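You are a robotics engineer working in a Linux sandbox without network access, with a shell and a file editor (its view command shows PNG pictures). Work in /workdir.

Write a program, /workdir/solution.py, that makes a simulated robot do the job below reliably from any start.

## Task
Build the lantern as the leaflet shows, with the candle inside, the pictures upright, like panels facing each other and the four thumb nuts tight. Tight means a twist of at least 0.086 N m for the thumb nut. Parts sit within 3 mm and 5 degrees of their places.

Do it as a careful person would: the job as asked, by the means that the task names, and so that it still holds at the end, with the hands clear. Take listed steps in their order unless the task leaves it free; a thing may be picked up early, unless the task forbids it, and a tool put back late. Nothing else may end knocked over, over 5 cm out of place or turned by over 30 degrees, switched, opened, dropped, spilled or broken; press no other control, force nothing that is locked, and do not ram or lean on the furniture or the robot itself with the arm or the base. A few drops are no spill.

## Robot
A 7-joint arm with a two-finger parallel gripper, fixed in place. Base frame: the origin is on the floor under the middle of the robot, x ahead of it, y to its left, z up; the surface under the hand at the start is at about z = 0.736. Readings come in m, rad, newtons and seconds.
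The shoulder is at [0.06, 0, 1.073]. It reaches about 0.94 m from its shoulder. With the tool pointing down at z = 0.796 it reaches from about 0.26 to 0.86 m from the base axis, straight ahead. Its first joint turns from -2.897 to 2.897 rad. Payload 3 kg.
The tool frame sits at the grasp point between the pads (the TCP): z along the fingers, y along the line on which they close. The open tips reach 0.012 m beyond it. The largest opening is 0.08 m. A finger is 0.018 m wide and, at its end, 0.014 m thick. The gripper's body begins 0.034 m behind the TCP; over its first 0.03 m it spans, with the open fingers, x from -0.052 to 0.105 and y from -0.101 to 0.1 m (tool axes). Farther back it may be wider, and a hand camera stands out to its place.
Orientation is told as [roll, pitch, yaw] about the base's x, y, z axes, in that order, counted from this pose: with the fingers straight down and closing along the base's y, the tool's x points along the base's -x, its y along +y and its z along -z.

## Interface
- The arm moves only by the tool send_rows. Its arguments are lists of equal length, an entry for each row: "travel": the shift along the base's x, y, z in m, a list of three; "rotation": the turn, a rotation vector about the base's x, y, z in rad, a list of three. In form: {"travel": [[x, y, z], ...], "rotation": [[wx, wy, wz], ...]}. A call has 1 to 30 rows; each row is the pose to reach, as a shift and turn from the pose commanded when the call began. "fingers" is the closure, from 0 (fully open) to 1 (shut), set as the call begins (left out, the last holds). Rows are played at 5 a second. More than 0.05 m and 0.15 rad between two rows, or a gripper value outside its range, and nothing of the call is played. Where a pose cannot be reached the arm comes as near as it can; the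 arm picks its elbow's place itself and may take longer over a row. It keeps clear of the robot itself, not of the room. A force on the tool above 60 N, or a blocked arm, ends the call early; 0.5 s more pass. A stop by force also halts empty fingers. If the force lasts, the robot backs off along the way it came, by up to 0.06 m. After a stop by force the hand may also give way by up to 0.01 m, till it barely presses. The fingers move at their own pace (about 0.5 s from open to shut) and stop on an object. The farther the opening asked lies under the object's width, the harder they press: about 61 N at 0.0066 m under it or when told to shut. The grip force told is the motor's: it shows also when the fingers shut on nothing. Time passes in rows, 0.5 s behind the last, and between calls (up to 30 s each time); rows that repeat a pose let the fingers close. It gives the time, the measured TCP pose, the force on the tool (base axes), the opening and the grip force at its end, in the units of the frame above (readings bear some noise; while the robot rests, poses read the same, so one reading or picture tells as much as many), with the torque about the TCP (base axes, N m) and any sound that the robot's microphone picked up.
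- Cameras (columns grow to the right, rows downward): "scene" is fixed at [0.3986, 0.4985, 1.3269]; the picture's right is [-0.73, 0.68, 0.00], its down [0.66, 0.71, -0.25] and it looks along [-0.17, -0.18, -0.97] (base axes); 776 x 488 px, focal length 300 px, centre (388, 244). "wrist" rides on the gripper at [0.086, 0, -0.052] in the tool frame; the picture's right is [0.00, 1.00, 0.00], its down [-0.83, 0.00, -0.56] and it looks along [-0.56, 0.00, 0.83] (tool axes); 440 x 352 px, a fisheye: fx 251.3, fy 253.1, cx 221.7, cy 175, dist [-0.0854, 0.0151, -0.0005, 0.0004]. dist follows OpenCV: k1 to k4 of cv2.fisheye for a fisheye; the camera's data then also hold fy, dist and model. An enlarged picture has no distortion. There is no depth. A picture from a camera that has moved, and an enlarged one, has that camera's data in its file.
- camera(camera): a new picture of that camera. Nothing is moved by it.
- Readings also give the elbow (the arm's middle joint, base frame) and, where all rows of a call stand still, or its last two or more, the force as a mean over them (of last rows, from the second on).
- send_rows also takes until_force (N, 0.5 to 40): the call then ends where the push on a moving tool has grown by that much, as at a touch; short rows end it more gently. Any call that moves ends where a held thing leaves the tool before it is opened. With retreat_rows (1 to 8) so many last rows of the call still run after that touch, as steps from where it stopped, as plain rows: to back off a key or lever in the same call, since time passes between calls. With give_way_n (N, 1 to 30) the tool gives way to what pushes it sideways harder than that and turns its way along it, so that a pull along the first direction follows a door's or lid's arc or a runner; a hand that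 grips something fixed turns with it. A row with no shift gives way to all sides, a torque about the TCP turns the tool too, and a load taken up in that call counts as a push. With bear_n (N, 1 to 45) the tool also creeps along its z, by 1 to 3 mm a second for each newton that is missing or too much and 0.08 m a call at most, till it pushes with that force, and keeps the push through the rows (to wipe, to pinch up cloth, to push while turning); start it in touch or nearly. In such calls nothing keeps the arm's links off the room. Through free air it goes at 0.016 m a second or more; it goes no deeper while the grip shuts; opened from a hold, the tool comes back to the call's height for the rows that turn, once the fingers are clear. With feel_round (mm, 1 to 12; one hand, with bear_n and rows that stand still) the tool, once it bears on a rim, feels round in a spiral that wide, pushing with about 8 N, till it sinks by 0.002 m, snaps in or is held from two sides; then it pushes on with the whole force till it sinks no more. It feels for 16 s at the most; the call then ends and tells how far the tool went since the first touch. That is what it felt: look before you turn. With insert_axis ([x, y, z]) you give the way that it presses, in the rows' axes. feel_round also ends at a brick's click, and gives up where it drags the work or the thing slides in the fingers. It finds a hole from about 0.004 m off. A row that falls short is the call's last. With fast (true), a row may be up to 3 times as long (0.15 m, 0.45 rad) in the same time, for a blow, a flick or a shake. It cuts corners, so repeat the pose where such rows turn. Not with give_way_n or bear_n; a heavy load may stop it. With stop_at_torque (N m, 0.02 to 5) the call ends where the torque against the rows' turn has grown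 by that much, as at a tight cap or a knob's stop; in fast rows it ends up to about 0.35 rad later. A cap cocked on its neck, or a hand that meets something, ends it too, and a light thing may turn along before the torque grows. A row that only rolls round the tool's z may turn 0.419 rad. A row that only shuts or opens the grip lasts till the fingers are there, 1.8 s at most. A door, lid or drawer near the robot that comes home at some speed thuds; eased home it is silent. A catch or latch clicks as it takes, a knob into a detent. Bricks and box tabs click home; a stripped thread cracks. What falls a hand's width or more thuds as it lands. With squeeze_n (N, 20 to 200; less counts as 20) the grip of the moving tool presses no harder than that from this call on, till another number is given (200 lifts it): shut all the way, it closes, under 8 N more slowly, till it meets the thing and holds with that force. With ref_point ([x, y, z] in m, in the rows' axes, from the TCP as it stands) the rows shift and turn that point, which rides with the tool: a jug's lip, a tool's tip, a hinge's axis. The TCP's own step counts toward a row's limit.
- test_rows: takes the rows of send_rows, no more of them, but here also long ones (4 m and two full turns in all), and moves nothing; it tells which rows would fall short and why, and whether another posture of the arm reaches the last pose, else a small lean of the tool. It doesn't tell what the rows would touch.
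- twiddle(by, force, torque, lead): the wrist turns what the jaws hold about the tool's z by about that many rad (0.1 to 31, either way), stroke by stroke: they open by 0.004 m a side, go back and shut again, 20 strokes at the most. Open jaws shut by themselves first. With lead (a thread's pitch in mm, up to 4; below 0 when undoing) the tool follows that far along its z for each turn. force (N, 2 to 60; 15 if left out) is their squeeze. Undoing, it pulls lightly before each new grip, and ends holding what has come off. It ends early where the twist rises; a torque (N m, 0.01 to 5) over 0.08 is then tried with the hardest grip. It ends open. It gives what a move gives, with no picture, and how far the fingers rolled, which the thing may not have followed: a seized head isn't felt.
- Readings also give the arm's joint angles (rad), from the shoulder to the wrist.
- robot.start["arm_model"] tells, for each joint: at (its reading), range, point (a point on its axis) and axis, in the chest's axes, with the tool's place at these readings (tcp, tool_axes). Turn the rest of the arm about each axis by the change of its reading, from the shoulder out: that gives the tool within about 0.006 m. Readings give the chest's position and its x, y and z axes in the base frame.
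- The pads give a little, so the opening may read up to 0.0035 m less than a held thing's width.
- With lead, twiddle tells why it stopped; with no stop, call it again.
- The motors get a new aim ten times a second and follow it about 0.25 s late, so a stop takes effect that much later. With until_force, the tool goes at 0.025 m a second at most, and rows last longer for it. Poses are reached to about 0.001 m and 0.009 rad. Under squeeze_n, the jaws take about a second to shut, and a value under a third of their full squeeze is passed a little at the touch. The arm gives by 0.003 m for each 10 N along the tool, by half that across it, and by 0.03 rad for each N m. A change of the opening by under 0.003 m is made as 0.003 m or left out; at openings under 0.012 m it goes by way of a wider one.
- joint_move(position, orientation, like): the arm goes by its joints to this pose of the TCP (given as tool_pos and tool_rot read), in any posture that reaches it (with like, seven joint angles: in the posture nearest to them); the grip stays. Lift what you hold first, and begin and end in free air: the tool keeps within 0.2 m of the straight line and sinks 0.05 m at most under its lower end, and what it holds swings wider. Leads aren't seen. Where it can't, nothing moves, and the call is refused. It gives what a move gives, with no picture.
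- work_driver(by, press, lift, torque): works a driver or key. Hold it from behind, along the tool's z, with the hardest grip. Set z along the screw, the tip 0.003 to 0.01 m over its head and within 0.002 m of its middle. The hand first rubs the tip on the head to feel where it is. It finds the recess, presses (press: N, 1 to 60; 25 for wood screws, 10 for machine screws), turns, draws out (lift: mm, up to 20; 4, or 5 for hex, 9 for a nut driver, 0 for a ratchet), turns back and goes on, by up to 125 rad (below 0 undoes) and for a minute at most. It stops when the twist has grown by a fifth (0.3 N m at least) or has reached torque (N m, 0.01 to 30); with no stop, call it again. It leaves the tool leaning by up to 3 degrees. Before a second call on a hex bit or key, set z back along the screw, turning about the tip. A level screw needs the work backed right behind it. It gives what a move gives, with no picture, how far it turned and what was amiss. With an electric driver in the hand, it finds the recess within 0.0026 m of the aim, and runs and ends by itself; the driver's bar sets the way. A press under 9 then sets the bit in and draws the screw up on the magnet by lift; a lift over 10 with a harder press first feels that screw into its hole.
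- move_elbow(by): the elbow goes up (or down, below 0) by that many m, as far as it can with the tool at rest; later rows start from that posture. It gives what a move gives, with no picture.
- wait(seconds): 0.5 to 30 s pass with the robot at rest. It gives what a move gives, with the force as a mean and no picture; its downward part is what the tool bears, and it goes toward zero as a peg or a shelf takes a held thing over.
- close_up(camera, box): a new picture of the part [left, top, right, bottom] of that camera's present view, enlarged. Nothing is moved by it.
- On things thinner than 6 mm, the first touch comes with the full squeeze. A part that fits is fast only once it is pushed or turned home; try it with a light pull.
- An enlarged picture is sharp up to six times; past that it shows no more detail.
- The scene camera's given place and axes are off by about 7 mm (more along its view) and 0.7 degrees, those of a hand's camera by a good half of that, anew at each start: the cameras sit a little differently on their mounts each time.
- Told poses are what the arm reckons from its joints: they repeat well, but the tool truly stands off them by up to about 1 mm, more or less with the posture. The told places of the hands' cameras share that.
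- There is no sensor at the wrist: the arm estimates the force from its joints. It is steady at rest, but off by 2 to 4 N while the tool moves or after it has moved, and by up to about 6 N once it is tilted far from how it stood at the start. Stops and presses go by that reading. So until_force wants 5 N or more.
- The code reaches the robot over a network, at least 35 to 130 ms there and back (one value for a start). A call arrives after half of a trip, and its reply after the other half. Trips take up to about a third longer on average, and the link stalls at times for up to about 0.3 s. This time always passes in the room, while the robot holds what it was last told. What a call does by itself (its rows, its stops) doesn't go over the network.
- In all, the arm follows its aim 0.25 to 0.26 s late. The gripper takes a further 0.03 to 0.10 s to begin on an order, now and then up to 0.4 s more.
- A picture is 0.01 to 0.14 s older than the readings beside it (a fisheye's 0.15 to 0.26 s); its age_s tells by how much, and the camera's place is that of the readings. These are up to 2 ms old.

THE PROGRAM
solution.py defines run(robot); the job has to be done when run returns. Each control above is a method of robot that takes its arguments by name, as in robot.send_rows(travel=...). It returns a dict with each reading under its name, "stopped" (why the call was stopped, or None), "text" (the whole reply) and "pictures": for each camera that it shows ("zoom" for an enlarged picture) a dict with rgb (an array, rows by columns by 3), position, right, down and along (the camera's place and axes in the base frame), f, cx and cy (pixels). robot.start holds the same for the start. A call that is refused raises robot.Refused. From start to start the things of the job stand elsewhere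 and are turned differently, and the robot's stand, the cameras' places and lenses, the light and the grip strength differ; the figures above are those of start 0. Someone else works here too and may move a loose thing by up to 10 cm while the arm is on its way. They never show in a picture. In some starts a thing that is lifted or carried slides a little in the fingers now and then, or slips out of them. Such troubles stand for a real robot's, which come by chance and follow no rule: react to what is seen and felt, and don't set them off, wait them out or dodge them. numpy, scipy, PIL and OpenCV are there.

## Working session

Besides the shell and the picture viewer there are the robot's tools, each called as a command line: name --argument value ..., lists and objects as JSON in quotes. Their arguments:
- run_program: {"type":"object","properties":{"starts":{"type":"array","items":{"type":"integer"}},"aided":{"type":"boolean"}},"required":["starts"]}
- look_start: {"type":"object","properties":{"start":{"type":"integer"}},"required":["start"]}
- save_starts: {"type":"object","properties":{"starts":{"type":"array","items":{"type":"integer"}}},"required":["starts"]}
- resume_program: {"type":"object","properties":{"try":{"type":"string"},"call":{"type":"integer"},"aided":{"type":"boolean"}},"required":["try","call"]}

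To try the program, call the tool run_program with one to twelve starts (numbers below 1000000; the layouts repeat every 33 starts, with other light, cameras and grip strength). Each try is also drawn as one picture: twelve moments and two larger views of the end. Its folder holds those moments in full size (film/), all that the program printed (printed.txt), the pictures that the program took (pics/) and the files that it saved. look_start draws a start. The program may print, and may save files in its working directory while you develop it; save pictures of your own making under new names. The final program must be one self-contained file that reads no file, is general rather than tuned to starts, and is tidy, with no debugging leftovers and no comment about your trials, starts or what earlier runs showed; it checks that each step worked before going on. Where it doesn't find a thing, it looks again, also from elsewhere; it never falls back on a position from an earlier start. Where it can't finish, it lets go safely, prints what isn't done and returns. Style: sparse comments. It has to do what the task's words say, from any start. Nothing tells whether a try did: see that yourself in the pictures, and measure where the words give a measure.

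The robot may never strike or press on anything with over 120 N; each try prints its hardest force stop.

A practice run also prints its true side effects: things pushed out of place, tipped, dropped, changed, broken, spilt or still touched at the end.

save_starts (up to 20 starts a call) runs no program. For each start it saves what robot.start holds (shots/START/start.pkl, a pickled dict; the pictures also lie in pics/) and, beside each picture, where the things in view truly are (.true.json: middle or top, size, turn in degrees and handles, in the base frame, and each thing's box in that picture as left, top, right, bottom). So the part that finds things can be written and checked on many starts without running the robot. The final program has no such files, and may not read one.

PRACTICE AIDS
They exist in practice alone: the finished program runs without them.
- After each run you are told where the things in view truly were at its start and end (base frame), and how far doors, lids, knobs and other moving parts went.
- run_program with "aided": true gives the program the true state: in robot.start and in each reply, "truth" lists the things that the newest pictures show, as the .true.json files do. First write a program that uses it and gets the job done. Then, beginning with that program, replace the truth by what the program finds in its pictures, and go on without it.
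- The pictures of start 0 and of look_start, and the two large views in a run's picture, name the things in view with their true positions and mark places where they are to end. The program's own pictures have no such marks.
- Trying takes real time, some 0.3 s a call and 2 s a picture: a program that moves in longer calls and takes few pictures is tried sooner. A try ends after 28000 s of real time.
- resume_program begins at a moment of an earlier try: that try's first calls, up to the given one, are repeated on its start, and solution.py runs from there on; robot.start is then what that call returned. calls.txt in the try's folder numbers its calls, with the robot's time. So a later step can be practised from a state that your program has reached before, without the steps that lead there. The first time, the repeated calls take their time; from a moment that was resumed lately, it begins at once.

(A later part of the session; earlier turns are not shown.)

```bash
cd /workdir && wc -l src/*.py && cat dev/build.sh
```

```text
  110 src/10_geom.py
  295 src/20_arm.py
  212 src/25_fit.py
  115 src/27_parts.py
   53 src/30_calib.py
   81 src/35_hunt.py
  118 src/40_room.py
  303 src/45_scene.py
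  260 src/50_hand.py
   57 src/55_site.py
  265 src/60_build.py
 1869 total
#!/bin/sh
cd /workdir
if [ -z "$1" ]; then cat src/*.py > solution.py; else cat src/*.py dev/hooks.py dev/$1.py > solution.py; fi
python3 -m py_compile solution.py
```

```bash
cd /workdir && cat src/60_build.py
```

```text
# ---------------------------------------------------------------- the assembly

PITCH, THREAD, HALF_ROLL = 0.001, 0.0055, 2.2
GATES = {CANDLE: [PLATE - SEAT], POST: [ROD_TOP - SEAT, STUD_FOOT - SEAT, PLATE - SEAT], PANEL: [POST_TOP - PLATE],
         ROOF: [ROD_TOP - POST_TOP, STUD_FOOT - POST_TOP], NUT: [ROD_TOP - ROOF_TOP - THREAD]}


class Builder:
    def __init__(self, arm, scene):
        self.arm, self.scene, self.hand = arm, scene, Hand(arm, scene)

    def measure_base(self, spots=(), spin=0.0):
        """Measures the base anew and tells how far it has turned."""
        arm, scene, base = self.arm, self.scene, self.scene.base
        views = [arm.look(base.corners)] + [arm.look(base.pose.out(spot), 0.025) for spot in spots]
        rocking, yaw = 0.002 * (base.shape is BASE), base.pose.yaw
        for reach in (1, 3):
            free = freedoms(0.005 * reach, 0.005 * reach, 0.002, rocking, rocking, max(spin, 0.05 * reach))
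            pose, share = fit(base.shape, base.pose, views, free, scene.shapes(base), base.pose.into(arm.tool.p))
            if share > SURE:
                break
        if share < LIKELY:
            raise Trouble("the base is not where it was")
        scene.move(base, pose)
        return abs(wrap(pose.yaw - yaw))

    def measure_stud(self, top):
        view = self.arm.look(top, 0.015)
        pose, share = fit(STUD, Pose(top), [view], freedoms(0.0015, 0.0015), self.scene.shapes(self.scene.base))
        return pose.p if share > LIKELY else top

    def measure_grooves(self, place):
        """The pose of a panel whose edges lie in the grooves of the two posts next to that place."""
        mouths = []
        for end in place.out(PANEL_HALF * [[1, 0, 0], [-1, 0, 0]]):
            post = min(self.scene.posts, key=lambda p: norm(p.pose.p - end))
            view, free = self.arm.look(post.pose.out(UP * POST_LENGTH), 0.024), freedoms(0.002, 0.002, rz=0.08)
            pose, share = fit(POST, post.pose, [view], free, self.scene.shapes(post), step=0.0008)
            if share < LIKELY:
                raise Trouble("a post is not in its place")
            post.pose = pose
            mouths.append(min(pose.out(circle(0.0085, POST_LENGTH, 4)), key=lambda mouth: norm(mouth - place.p)))
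        return upright(np.mean(mouths, 0), bearing(mouths[0] - mouths[1])).at_height(place.p[2])

    def target(self, slot):
        """Where the held part must go, from new pictures of the part and its place."""
        arm, hand, base = self.arm, self.hand, self.scene.base
        shape = hand.held.shape
        entry = GATES[shape][0]
        hover, spots = (base.pose @ slot @ hand.grip.inv()).raised(entry + 0.014), [slot.p + UP * entry]
        if shape is ROOF:
            hover = hover.shifted(-0.04 * hover.R[:, 0])
            spots = sorted(RODS + UP * ROD_TOP, key=lambda rod: norm(base.pose.out(rod) - hover.out(MOUNT.p)))[:2]
        hand.travel(hover)
        hand.sense_grip()
        self.measure_base(spots)
        if shape is PANEL:
            return self.measure_grooves(base.pose @ slot)
        mouth = base.pose.out(slot.p + UP * entry)
        return upright(self.measure_stud(mouth) if shape is NUT else mouth, (base.pose @ slot).yaw).raised(-entry)

    def insert(self, things, slots):
        """Brings one of these things into one of these equivalent poses on the base and holds it there."""
        arm, hand, base, gates = self.arm, self.hand, self.scene.base, GATES[things[0].shape]
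        loose = [thing for thing in things if thing.host is not base]
        if not loose:
            raise Trouble(f"no {things[0].name} is left")
        slot = base.pose.inv() @ hand.take_one(loose, [base.pose @ slot for slot in slots], gates[0] + 0.016)
        if hand.held.shape is NUT:
            tool = base.pose @ slot @ hand.grip.inv()
            slot = slot.turned(UP * (middle_yaw(tool.p) + HALF_ROLL - yaw_and_lean(tool)[0]))
        for _ in range(3):
            goal = self.target(slot)
            if strain(self.scene.room(hand.held), goal @ hand.grip.inv(), arm.opening, gates[0]) == np.inf:
                break
            short = hand.slide_in(goal, gates)
            if not short:
                hand.held.pose = base.pose @ slot
                return hand.held
            hand.lift(gates[0] + 0.014 - short)
        hand.put_away()
        raise Trouble(f"a {things[0].name} does not go in")

    def occupant(self, things, slot, tolerance):
        place = (self.scene.base.pose @ slot).out(things[0].shape.middle)
        return next((t for t in things if t.standing and norm(t.middle - place) < tolerance), None)

    def install(self, things, slots):
        thing, base = self.occupant(things, slots[0], 0.002), self.scene.base
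        if thing:
            thing.host = base
            return
        thing = self.insert(things, slots)
        self.hand.let_go()
        self.hand.lift(0.04)
        thing.host, view, free = base, self.arm.look(thing.corners), freedoms(0.0015, 0.0015, rz=0.02)
        for _ in range(2):
            pose, share = fit(thing.shape, thing.pose, [view], free, self.scene.shapes(thing))
            if share > LIKELY and norm(pose.p - thing.pose.p) < 0.0025:
                return
            with contextlib.suppress(Trouble):
                self.measure_base()
        thing.host = None
        raise Trouble(f"the {thing.name} does not sit right")

    def centre_on(self, nut):
        """Puts the open jaws round a nut on its stud, and tells its height over the roof."""
        arm, base = self.arm, self.scene.base
        if arm.opening < WIDTH[NUT] or norm((arm.tool.p - nut.pose.out(UP * GRIP_HEIGHT[NUT])) * [1, 1, 0.4]) > 0.006:
            arm.open_to(WIDTH[NUT] + SLACK)
            self.hand.travel(tool_pose(nut.pose.out(UP * 0.05), middle_yaw(nut.pose.p)))
        pose, share = fit(NUT, nut.pose.raised(-0.002), [arm.look(nut.corners, 0.012)], freedoms(0.004, 0.004, 0.005))
        if share < STILL_THERE:
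            nut.host = None
            raise Trouble("a nut is not on its stud")
        self.scene.move(base, base.pose.shifted((pose.p - nut.pose.p) * [1, 1, 0]))
        arm.align(tool_pose(pose.out(UP * GRIP_HEIGHT[NUT]), yaw_and_lean(arm.aim)[0]), tolerance=0.0006)
        return base.pose.into(pose.p)[2] - ROOF_TOP

    def run_down(self, nut):
        arm = self.arm
        for force in (20, 20, 20, 25, 25, 30, 30):
            turns = self.centre_on(nut) / PITCH
            if not arm.twiddle(np.clip(2 * np.pi * turns + 5, 5, 24), force, 0.08, PITCH):
                continue
            if self.centre_on(nut) < 0.002:
                return
            arm.twiddle(-7, 30, 0.3, PITCH)
        raise Trouble("a nut does not run down")

    def tighten(self):
        """Asks for less, but still for more than enough, where the pads slip or the lantern turns along."""
        torque = 0.17
        for _ in range(10):
            reached = self.arm.twiddle(0.2, 60, torque, PITCH)
            torque = 0.11 if self.measure_base(spin=0.25) > 0.05 else max(0.11, torque - 0.01)
            if reached:
                return self.hand.lift(0.04)
        raise Trouble("a nut does not come tight")

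    def start_thread(self, slots):
        """Sets a nut on its stud and rolls it into the thread before the jaws first open."""
        arm, nut = self.arm, self.insert(self.scene.nuts, slots)
        for drop in (PITCH, 0):
            arm.play([arm.aim.turned(-UP * angle, nut.pose.p).raised(-drop) for angle in np.linspace(0, HALF_ROLL, 18)])
        self.hand.let_go()
        return nut

    def screw_on(self, rod):
        slots = [upright(rod + UP * (ROOF_TOP + THREAD), yaw) for yaw in TURNS]
        nut = self.occupant(self.scene.nuts, slots[0], 0.008) or self.start_thread(slots)
        nut.host = self.scene.base
        self.run_down(nut)
        self.tighten()

    def retighten(self, nut):
        self.centre_on(nut)
        self.tighten()

    def make_room(self, things):
        """Moves small things away that would be hard to take when their turn comes."""
        scene, hand, waiting = self.scene, self.hand, list(things)
        while waiting:
            waiting = [t for t in waiting if t.stray and hemmed_in(scene.later_room(t), t)]
            moved = hand.move_one(waiting)
            waiting = [t for t in waiting if moved and t is not moved]

    def base_grips(self):
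        """The base can be lifted by a bare rod, and by the roof's knob once nuts hold it."""
        scene = self.scene
        if scene.base.shape is LANTERN:
            return top_grips(LANTERN, 0.1) if sum(nut.host is scene.base for nut in scene.nuts) > 1 else []
        return rod_grips([rod for rod in RODS if not self.occupant(scene.posts, Pose(rod + UP * SEAT), 0.01)])

    def bring_base(self):
        scene, hand, base, grips = self.scene, self.hand, self.scene.base, self.base_grips()
        for may_park in (True, False):
            scene.site = site = choose_site(scene, may_park) if grips else None
            if not site:
                return
            self.make_room(scene.things)
            plan = hand.plan(base, grips, [(site, 0)])
            if not plan or np.any(scene.room(base).heights * scene.chart.patch(site.out(BASE.corners))):
                raise Trouble("the base cannot be brought within reach")
            hand.take(base, plan[0])
            hand.lift(0.025)
            hand.sense_grip()
            hand.set_down(site)
            scene.site = None
            self.measure_base()

    def steps(self):
        scene = self.scene
        yield "base", self.bring_base, ()
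        yield "candle", self.install, ([scene.candle], [upright(UP * SEAT, yaw) for yaw in TURNS])
        yield "nuts", self.make_room, (scene.nuts,)
        rods = sorted(RODS, key=lambda rod: -norm(scene.base.pose.out(rod) - SHOULDER))
        for rod in rods:
            yield "posts", self.install, (scene.posts, [upright(rod + UP * SEAT, yaw) for yaw in TURNS[::6]])
        for pair, sides in (scene.panels[:2], TURNS[[0, 12]]), (scene.panels[2:], TURNS[[6, 18]]):
            for side in sides:
                foot = 0.052 * heading(side) + UP * PLATE
                yield "panels", self.install, (pair, [upright(foot, side + QUARTER), upright(foot, side - QUARTER)])
        yield "roof", self.install, ([scene.roof], [upright(UP * POST_TOP, yaw) for yaw in TURNS[::6]])
        yield "roof", scene.close_lantern, ()
        for rod in rods:
            yield "nuts", self.screw_on, (rod,)
        for nut in scene.nuts:
            yield "nuts", self.retighten, (nut,)

    def free_hand(self):
        arm, hand = self.arm, self.hand
        arm.aim = arm.locate()
        if hand.held and arm.opening < WIDTH[hand.held.shape] / 2:
            self.scene.move(hand.held, hand.origin)
            hand.held = None
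        if not hand.held and arm.reply["finger_force"] > 3:
            arm.open_to(arm.opening + 0.01)
        arm.move(arm.aim.raised(0.02), rest=4)
        if hand.held:
            hand.put_away()

    def recover(self):
        self.free_hand()
        self.scene.look_again()
        for post in self.scene.posts:
            if not post.standing:
                post.pose = handier_end(self.scene.room(post), post)
        self.bring_base()

    def give_up(self):
        """Lets go of anything held where it is borne, and lifts the hand clear."""
        arm = self.arm
            self.free_hand()
        if self.hand.held:
            arm.lower(self.scene.z)
            self.hand.let_go()
        arm.move(arm.aim.at_height(self.scene.z + 0.3))

    def build(self):
        steps = self.steps()
        for name, action, arguments in steps:
            for attempt in range(6):
                self.hand.doubts = attempt
                try:
                    if attempt:
                        self.recover()
                    action(*arguments)
                    break
                except Exception as trouble:
                    reason = trouble
            else:
                print(f"Not done: {', '.join(dict.fromkeys([name] + [step[0] for step in steps]))} ({reason}).")
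                return self.give_up()
        self.hand.lift(0.12)
        print("The lantern is built and its four nuts are tight.")


def run(robot):
    arm = Arm(robot)
    try:
        Builder(arm, Scene(arm)).build()
    except Exception as trouble:
        print(f"The lantern is not built: {trouble}.")
```

```bash
cd /workdir && cat src/10_geom.py src/20_arm.py
```

```text
import contextlib
import copy
import itertools
from functools import cache, cached_property

import cv2
import numpy as np
from scipy import ndimage
from scipy.optimize import least_squares
from scipy.spatial import ConvexHull, cKDTree
from scipy.spatial.transform import Rotation

UP = np.array([0.0, 0.0, 1.0])
QUARTER = np.pi / 2


class Trouble(Exception):
    """A step did not work out."""


# ---------------------------------------------------------------- geometry

def unit(v):
    v = np.asarray(v, float)
    return v / (np.linalg.norm(v, axis=-1, keepdims=True) + 1e-12)


def norm(v):
    return np.sqrt(np.square(v).sum(-1))


def wrap(angle, period=2 * np.pi):
    return (angle + period / 2) % period - period / 2


def turn(vector):
    return cv2.Rodrigues(np.asarray(vector, float))[0]


def turn_of(matrix):
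    return Rotation.from_matrix(matrix).as_rotvec()


def heading(angle):
    return np.array([np.cos(angle), np.sin(angle), 0.0])


def bearing(v):
    return np.arctan2(v[1], v[0])


def swing(a, b):
    """The shortest turn that takes direction a to direction b, as a rotation vector."""
    axis = np.cross(a, b)
    return unit(axis) * np.arctan2(norm(axis), np.dot(a, b))


def grid(*axes):
    return np.stack(np.meshgrid(*axes, indexing="ij"), -1).reshape(-1, len(axes)).astype(float)


class Pose:
    def __init__(self, p=(0, 0, 0), R=None):
        self.p = np.array(p, float)
        self.R = np.eye(3) if R is None else np.array(R, float)

    def __matmul__(self, other):
        R = self.R @ other.R
        return Pose(self.out(other.p), 1.5 * R - 0.5 * R @ R.T @ R)  # keeps long products orthonormal

    def out(self, points):
        return np.asarray(points, float) @ self.R.T + self.p

    def into(self, points):
        return (np.asarray(points, float) - self.p) @ self.R

    def inv(self):
        return Pose(-self.p @ self.R, self.R.T)

    def shifted(self, d):
        return Pose(self.p + d, self.R)

    def raised(self, dz):
        return self.shifted(UP * dz)

    def at_height(self, z):
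        return self.raised(z - self.p[2])

    def turned(self, vector, about=None):
        about = self.p if about is None else about
        R = turn(vector)
        return Pose(about + R @ (self.p - about), R @ self.R)

    @property
    def axis(self):
        return self.R[:, 2]

    @property
    def yaw(self):
        return bearing(self.R[:, 0])

    @property
    def tilt(self):
        return np.arccos(np.clip(self.R[2, 2], -1, 1))


def upright(p, yaw=0.0):
    return Pose(p, turn(UP * yaw))


# ---------------------------------------------------------------- arm and hand camera

SHOULDER = np.array([0.06, 0.0, 1.073])
TOOL_DOWN = np.diag([-1.0, 1.0, -1.0])
UPPER_ARM, FOREARM = 0.3266, 0.3928
ROLL_MIDDLE, ROLL_HALF = 0.785, 2.86
MOUNT = Pose([0.0862, 0, -0.0525], turn([0, -0.5969, 0]) @ turn(UP * QUARTER))


def tool_pose(p, yaw, lean=(0, 0, 0)):
    """The hand camera looks along yaw; lean is a rotation vector that tips the tool."""
    return Pose(p, turn(lean) @ turn(UP * yaw) @ TOOL_DOWN)


def middle_yaw(place):
    return bearing(place - SHOULDER) + ROLL_MIDDLE


def yaw_and_lean(tool):
    """Inverse of tool_pose, with the yaw on the branch that the last joint can reach."""
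    lean = swing(-UP, tool.axis)
    yaw, middle = bearing(-(turn(-lean) @ tool.R)[:, 0]), middle_yaw(tool.p)
    return middle + wrap(yaw - middle), lean


def posture(tool):
    """With the elbow up: the wrist's frame, the elbow, the last joint's angle off mid range, the forearm's twist."""
    flange = tool.out([0, 0, -0.207])
    side = unit(flange - SHOULDER + 0.01 * UP)
    for _ in range(4):
        side = unit(side - (side @ tool.axis) * tool.axis)
        wrist, roll = flange - 0.088 * side, np.arctan2(-side @ tool.R[:, 1], -side @ tool.R[:, 0])
        span = wrist - SHOULDER
        ahead, length = heading(bearing(span)), np.clip(norm(span), 0.1, UPPER_ARM + FOREARM - 1e-4)
        dip = np.arccos((FOREARM ** 2 + length ** 2 - UPPER_ARM ** 2) / (2 * FOREARM * length))
        slope = np.arctan2(span[2], span @ ahead) - dip
        forearm = np.cos(slope - 0.212) * ahead + np.sin(slope - 0.212) * UP
        over = unit(UP - forearm[2] * forearm + 0.05 * ahead)
        straight = forearm @ tool.axis > 0.96
        side = over if straight else forearm
    elbow = wrist - FOREARM * (np.cos(slope) * ahead + np.sin(slope) * UP)
    twist = 0 if straight else np.arctan2(abs(ahead[0] * tool.axis[1] - ahead[1] * tool.axis[0]), -over @ tool.axis)
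    hinge = unit(np.cross(flange - wrist, tool.axis))
    return Pose(wrist, np.c_[forearm, hinge, np.cross(forearm, hinge)]), elbow, wrap(roll - ROLL_MIDDLE), twist


def effort(tool):
    """Grows from zero as the arm nears its limits, and is infinite beyond them."""
    wrist, _, roll, twist = posture(tool)
    stretch, roll_limit = norm(wrist.p - SHOULDER), ROLL_HALF - 0.12 if tool.axis[2] < -0.94 else 1.8
    if not 0.24 < stretch < 0.712 or abs(roll) > roll_limit or twist > 1.8 or norm((tool.p - SHOULDER)[:2]) < 0.29:
        return np.inf
    return 10 * max(0, stretch - 0.675, 0.35 - stretch) + max(0, abs(roll) - roll_limit + 0.45) + max(0, twist - 1.5)


def within_reach(tool):
    for _ in range(3):
        excess = norm(posture(tool)[0].p - SHOULDER) - 0.716
        if excess > 0:
            tool = tool.shifted(-excess * heading(bearing(tool.p - SHOULDER)))
    return tool


def between(start, goal, step):
    """Poses that lead from start to goal, gently at both ends."""
    (yaw0, lean0), (yaw1, lean1) = yaw_and_lean(start), yaw_and_lean(goal)
    angle = np.hypot(yaw1 - yaw0, norm(lean1 - lean0))
    count = int(1.4 * max(norm(goal.p - start.p) / step, angle / 0.12)) + 1
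    times = np.arange(1, count + 1) / count
    poses = [tool_pose(start.p + t * (goal.p - start.p), yaw0 + t * (yaw1 - yaw0), lean0 + t * (lean1 - lean0))
             for t in times - 0.08 * np.sin(2 * np.pi * times)]
    return [within_reach(pose) for pose in poses]


class View:
    """A pinhole picture with the pose of its camera."""

    def __init__(self, picture, correction=Pose()):
        self.rgb = np.ascontiguousarray(picture["rgb"], np.uint8)
        self.f = picture["f"]
        self.centre = np.array([picture["cx"], picture["cy"]]) - 0.5
        axes = np.array([picture["right"], picture["down"], picture["along"]]).T
        self.told = Pose(picture["position"], Rotation.from_matrix(axes).as_matrix())
        self.eye = self.told @ correction
        self.tool = self.told @ MOUNT.inv()
        self.opening = 0.08

    def project(self, points):
        c = self.eye.into(points)
        return c[..., :2] / np.maximum(c[..., 2:], 1e-3) * self.f + self.centre

    def rays(self, pixels):
        flat = (np.asarray(pixels, float) - self.centre) / self.f
        return unit(np.concatenate([flat, np.ones_like(flat[..., :1])], -1)) @ self.eye.R.T

    def on_level(self, pixels, z):
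        rays = self.rays(pixels)
        return self.eye.p + rays * (z - self.eye.p[2]) / np.minimum(rays[..., 2:], -1e-3)

    def covers(self, pixels, margin=1):
        return np.all((pixels >= margin) & (pixels <= np.array(self.rgb.shape[1::-1]) - 1 - margin), -1)

    def colours(self, points):
        column, row = np.moveaxis(np.clip(np.rint(self.project(points)), 0, len(self.rgb) - 1).astype(int), -1, 0)
        return self.smooth[row, column]

    def in_hand(self):
        """The same picture, placed in the tool's frame."""
        view = copy.copy(self)
        view.eye, view.tool = self.tool.inv() @ self.eye, Pose()
        return view

    @cached_property
    def smooth(self):
        return cv2.GaussianBlur(self.rgb.astype(np.float32), (0, 0), 0.9)

    @cached_property
    def edges(self):
        """Edge points to a fraction of a pixel, and the angles of their normals."""
        image = np.sqrt(self.smooth + 60)
        gx, gy = cv2.Scharr(image, -1, 1, 0) / 32, cv2.Scharr(image, -1, 0, 1) / 32
        xx, xy, yy = (gx * gx).sum(2), (gx * gy).sum(2), (gy * gy).sum(2)
        strength = np.sqrt((xx + yy + np.hypot(xx - yy, 2 * xy)) / 2)
        at = np.argwhere(strength > max(0.04, 3.3 * np.percentile(strength, 25))).T
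        peak, angle = strength[tuple(at)], np.arctan2(2 * xy, xx - yy)[tuple(at)] / 2
        step = np.array([np.sin(angle), np.cos(angle)])
        ahead, behind = (ndimage.map_coordinates(strength, at + s * step, order=1, cval=99) for s in (1, -1))
        keep = (peak > ahead) & (peak >= behind)
        ridges = np.zeros(strength.shape, np.uint8)
        ridges[tuple(at[:, keep])] = 1
        chain = cv2.connectedComponents(ridges)[1][tuple(at)]
        keep &= np.bincount(chain, peak)[chain] > 0.7
        shift = (ahead - behind)[keep] / (2 * (2 * peak - ahead - behind)[keep])
        return (at[:, keep] + shift * step[:, keep]).T[:, ::-1], angle[keep]

    @cached_property
    def edge_maps(self):
        """For eight directions, each pixel's distance to the nearest such edge point and its number."""
        pixels, angle = self.edges
        column, row = np.rint(pixels).astype(int).T
        distance, number = [], []
        for direction in np.arange(8) * np.pi / 8:
            chosen = np.flatnonzero(np.abs(wrap(angle - direction, np.pi)) < 0.4)
            owner = np.full(self.rgb.shape[:2], -1, np.int32)
            owner[row[chosen], column[chosen]] = chosen
            far, label = cv2.distanceTransformWithLabels(np.uint8(owner < 0), cv2.DIST_L2, 5,
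                                                         labelType=cv2.DIST_LABEL_PIXEL)
            distance.append(np.minimum(far, 999).astype(np.float16))
            number.append(np.r_[0, owner[owner >= 0]].astype(np.uint16)[label])
        return np.array(distance), np.array(number)


class Arm:
    def __init__(self, robot):
        self.robot = robot
        self.lens = robot.start["pictures"]["wrist"]
        self.correction = Pose()
        self.note(robot.start)
        self.aim = self.tool

    def note(self, reply):
        self.reply = reply
        self.tool = Pose(reply["tool_pos"], Rotation.from_euler("xyz", reply["tool_rot"]).as_matrix() @ TOOL_DOWN)
        self.opening = reply["grip_width"]

    def rows(self, poses):
        return dict(travel=[(q.p - self.aim.p).tolist() for q in poses],
                    rotation=[turn_of(q.R @ self.aim.R.T).tolist() for q in poses])

    def play(self, poses, **options):
        """Tells whether the arm met something on the way."""
        for i in range(0, len(poses), 30):
            batch = poses[i:i + 30]
            self.note(self.robot.send_rows(**self.rows(batch), **options))
            if self.reply["stopped"] or "leant" in self.reply["text"]:
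                self.aim = self.tool
                return True
            self.aim = batch[-1]
        return False

    def move(self, *goals, step=0.04, rest=0, **options):
        poses = [pose for a, b in zip((self.aim,) + goals, goals) for pose in between(a, b, step)]
        return self.play(poses + poses[-1:] * rest, **options)

    def glide(self, *goals, step=0.04, rest=4):
        """Moves through free air and comes to rest."""
        stopped = self.move(*goals, step=step, rest=rest)
        astray = norm(self.tool.p - self.aim.p) > 0.0025 or norm(turn_of(self.tool.R @ self.aim.R.T)) > 0.025
        if astray and not stopped:
            self.aim = self.locate()
            stopped = self.move(goals[-1], rest=4)
        if stopped:
            raise Trouble("the arm was stopped on its way")

    def align(self, goal, point=(0, 0, 0), tolerance=0.0008):
        """Tries aims near the goal and keeps the one that puts this point of the tool best."""
        tried = []
        self.glide(goal, step=0.02)
        twist = turn_of(goal.R @ self.locate().R.T)
        if norm(twist) > 0.0075:
            self.glide(self.aim.turned(0.8 * twist), rest=8)
            self.locate()
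        for gain in (1, 0.6, 0.6, 0.6, None):
            miss = self.tool.out(point) - goal.out(point)
            tried.append((norm(miss * [1, 1, 0.2]), self.aim))
            if tried[-1][0] < tolerance:
                return
            self.glide(self.aim.shifted(-gain * miss) if gain else min(tried, key=lambda t: t[0])[1])
            self.locate()

    def lower(self, z, force=9):
        """Goes straight down to about that height and tells how far it was held back."""
        drop = round(self.tool.p[2] - z, 3)
        start, z = self.aim, self.tool.p[2] - drop
        touched = self.move(start.raised(-drop), step=0.02, rest=3, until_force=force)
        short = self.locate().p[2] - z
        if touched or short > 0.0009:
            self.move(start.raised(round(short, 3) - drop), rest=2)
            self.locate()
        return short

    def wiggle(self, radius):
        """Rubs the held part round in a spiral while it presses lightly."""
        pressed = self.aim.raised(-0.0013)
        spiral = [pressed.shifted(radius * t ** 0.5 * heading(5 * np.pi * t)) for t in np.linspace(0, 1, 21)]
        self.play(spiral + spiral[:1] * 3)
        self.locate()

    def twiddle(self, by, force, torque, lead):
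        """Turns what is between the jaws and tells whether that torque was reached."""
        self.note(self.robot.twiddle(by=float(by), force=force, torque=torque, lead=float(np.sign(by)) * lead * 1000))
        self.aim = self.locate()
        return "torque asked" in (self.reply["stopped"] or "")

    def elbow_is_up(self):
        return norm(self.reply["elbow"] - posture(self.tool)[1]) < 0.1

    def raise_elbow(self):
        if not self.elbow_is_up():
            with contextlib.suppress(self.robot.Refused):
                self.note(self.robot.move_elbow(by=0.2))

    def untwist(self):
        """Takes up the plain posture; a forearm that is caught behind the stand's pole folds up to pass it."""
        ahead = bearing(self.tool.p - SHOULDER)
        if self.elbow_is_up() and ahead < 1.7:
            return
        yaw = min(float(ahead), 1.4)
        try:
            self.note(self.robot.joint_move(position=(SHOULDER + 0.44 * heading(yaw) + 0.05 * UP).tolist(),
                                            orientation=[0, 0, yaw], like=[yaw, -0.35, 0, 2.35, 0, 1.15, 0]))
        except self.robot.Refused:
            offset = self.tool.p - SHOULDER
            way = [(ahead, norm(offset[:2]), offset[2], yaw_and_lean(self.tool)[0] - ahead),
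                   (3.3, 0.46, 0.1, 0), (3.3, 0.1, 0.42, 0), (yaw, 0.1, 0.42, 0), (yaw, 0.44, 0.05, 0)]
            self.play([tool_pose(SHOULDER + radius * heading(angle) + z * UP, angle + roll)
                       for a, b in zip(way, way[1:]) for angle, radius, z, roll in np.linspace(a, b, 36)])
        self.aim = self.locate()
        self.raise_elbow()

    def open_to(self, width):
        self.move(self.aim, rest=2, fingers=max(0, 1 - width / 0.08))

    def shut(self, squeeze):
        self.move(self.aim, rest=5, fingers=1, squeeze_n=squeeze)

    def lens_pixel(self, flat):
        radius = norm(flat) + 1e-9
        angle = np.arctan(radius)
        bent = angle * (1 + sum(k * angle ** (2 * i + 2) for i, k in enumerate(self.lens["dist"])))
        return flat * bent / radius * [self.lens["f"], self.lens["fy"]] + [self.lens["cx"], self.lens["cy"]]

    def shoot(self, box):
        reply = self.robot.close_up(camera="wrist", box=[int(b) for b in box])
        view = View(reply["pictures"]["zoom"], self.correction)
        view.opening = self.opening
        self.tool = view.tool
        return view

    def locate(self):
        """A picture tells the tool's pose more finely than the readings do."""
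        return self.shoot([180, 120, 260, 200]).tool

    def look(self, points, margin=0.01):
        """An enlarged picture of the hand camera that shows these points."""
        c = (self.tool @ MOUNT @ self.correction).into(np.atleast_2d(points))
        depth = np.maximum(c[:, 2:], 0.03)
        low, high = ((c[:, :2] - margin) / depth).min(0), ((c[:, :2] + margin) / depth).max(0)
        middle, half = (low + high) / 2, np.maximum((high - low) / 2, 0.14)
        k = np.array([self.lens_pixel(middle + half * s) for s in grid([-1, 1], [-1, 1])])
        left, top = np.clip([k[:2, 0].max(), k[::2, 1].max()], 0, [400, 312])
        right, bottom = np.clip([k[2:, 0].min(), k[1::2, 1].min()], [left + 30, top + 30], [440, 352])
        return self.shoot(np.round([left, top, right, bottom]))
```

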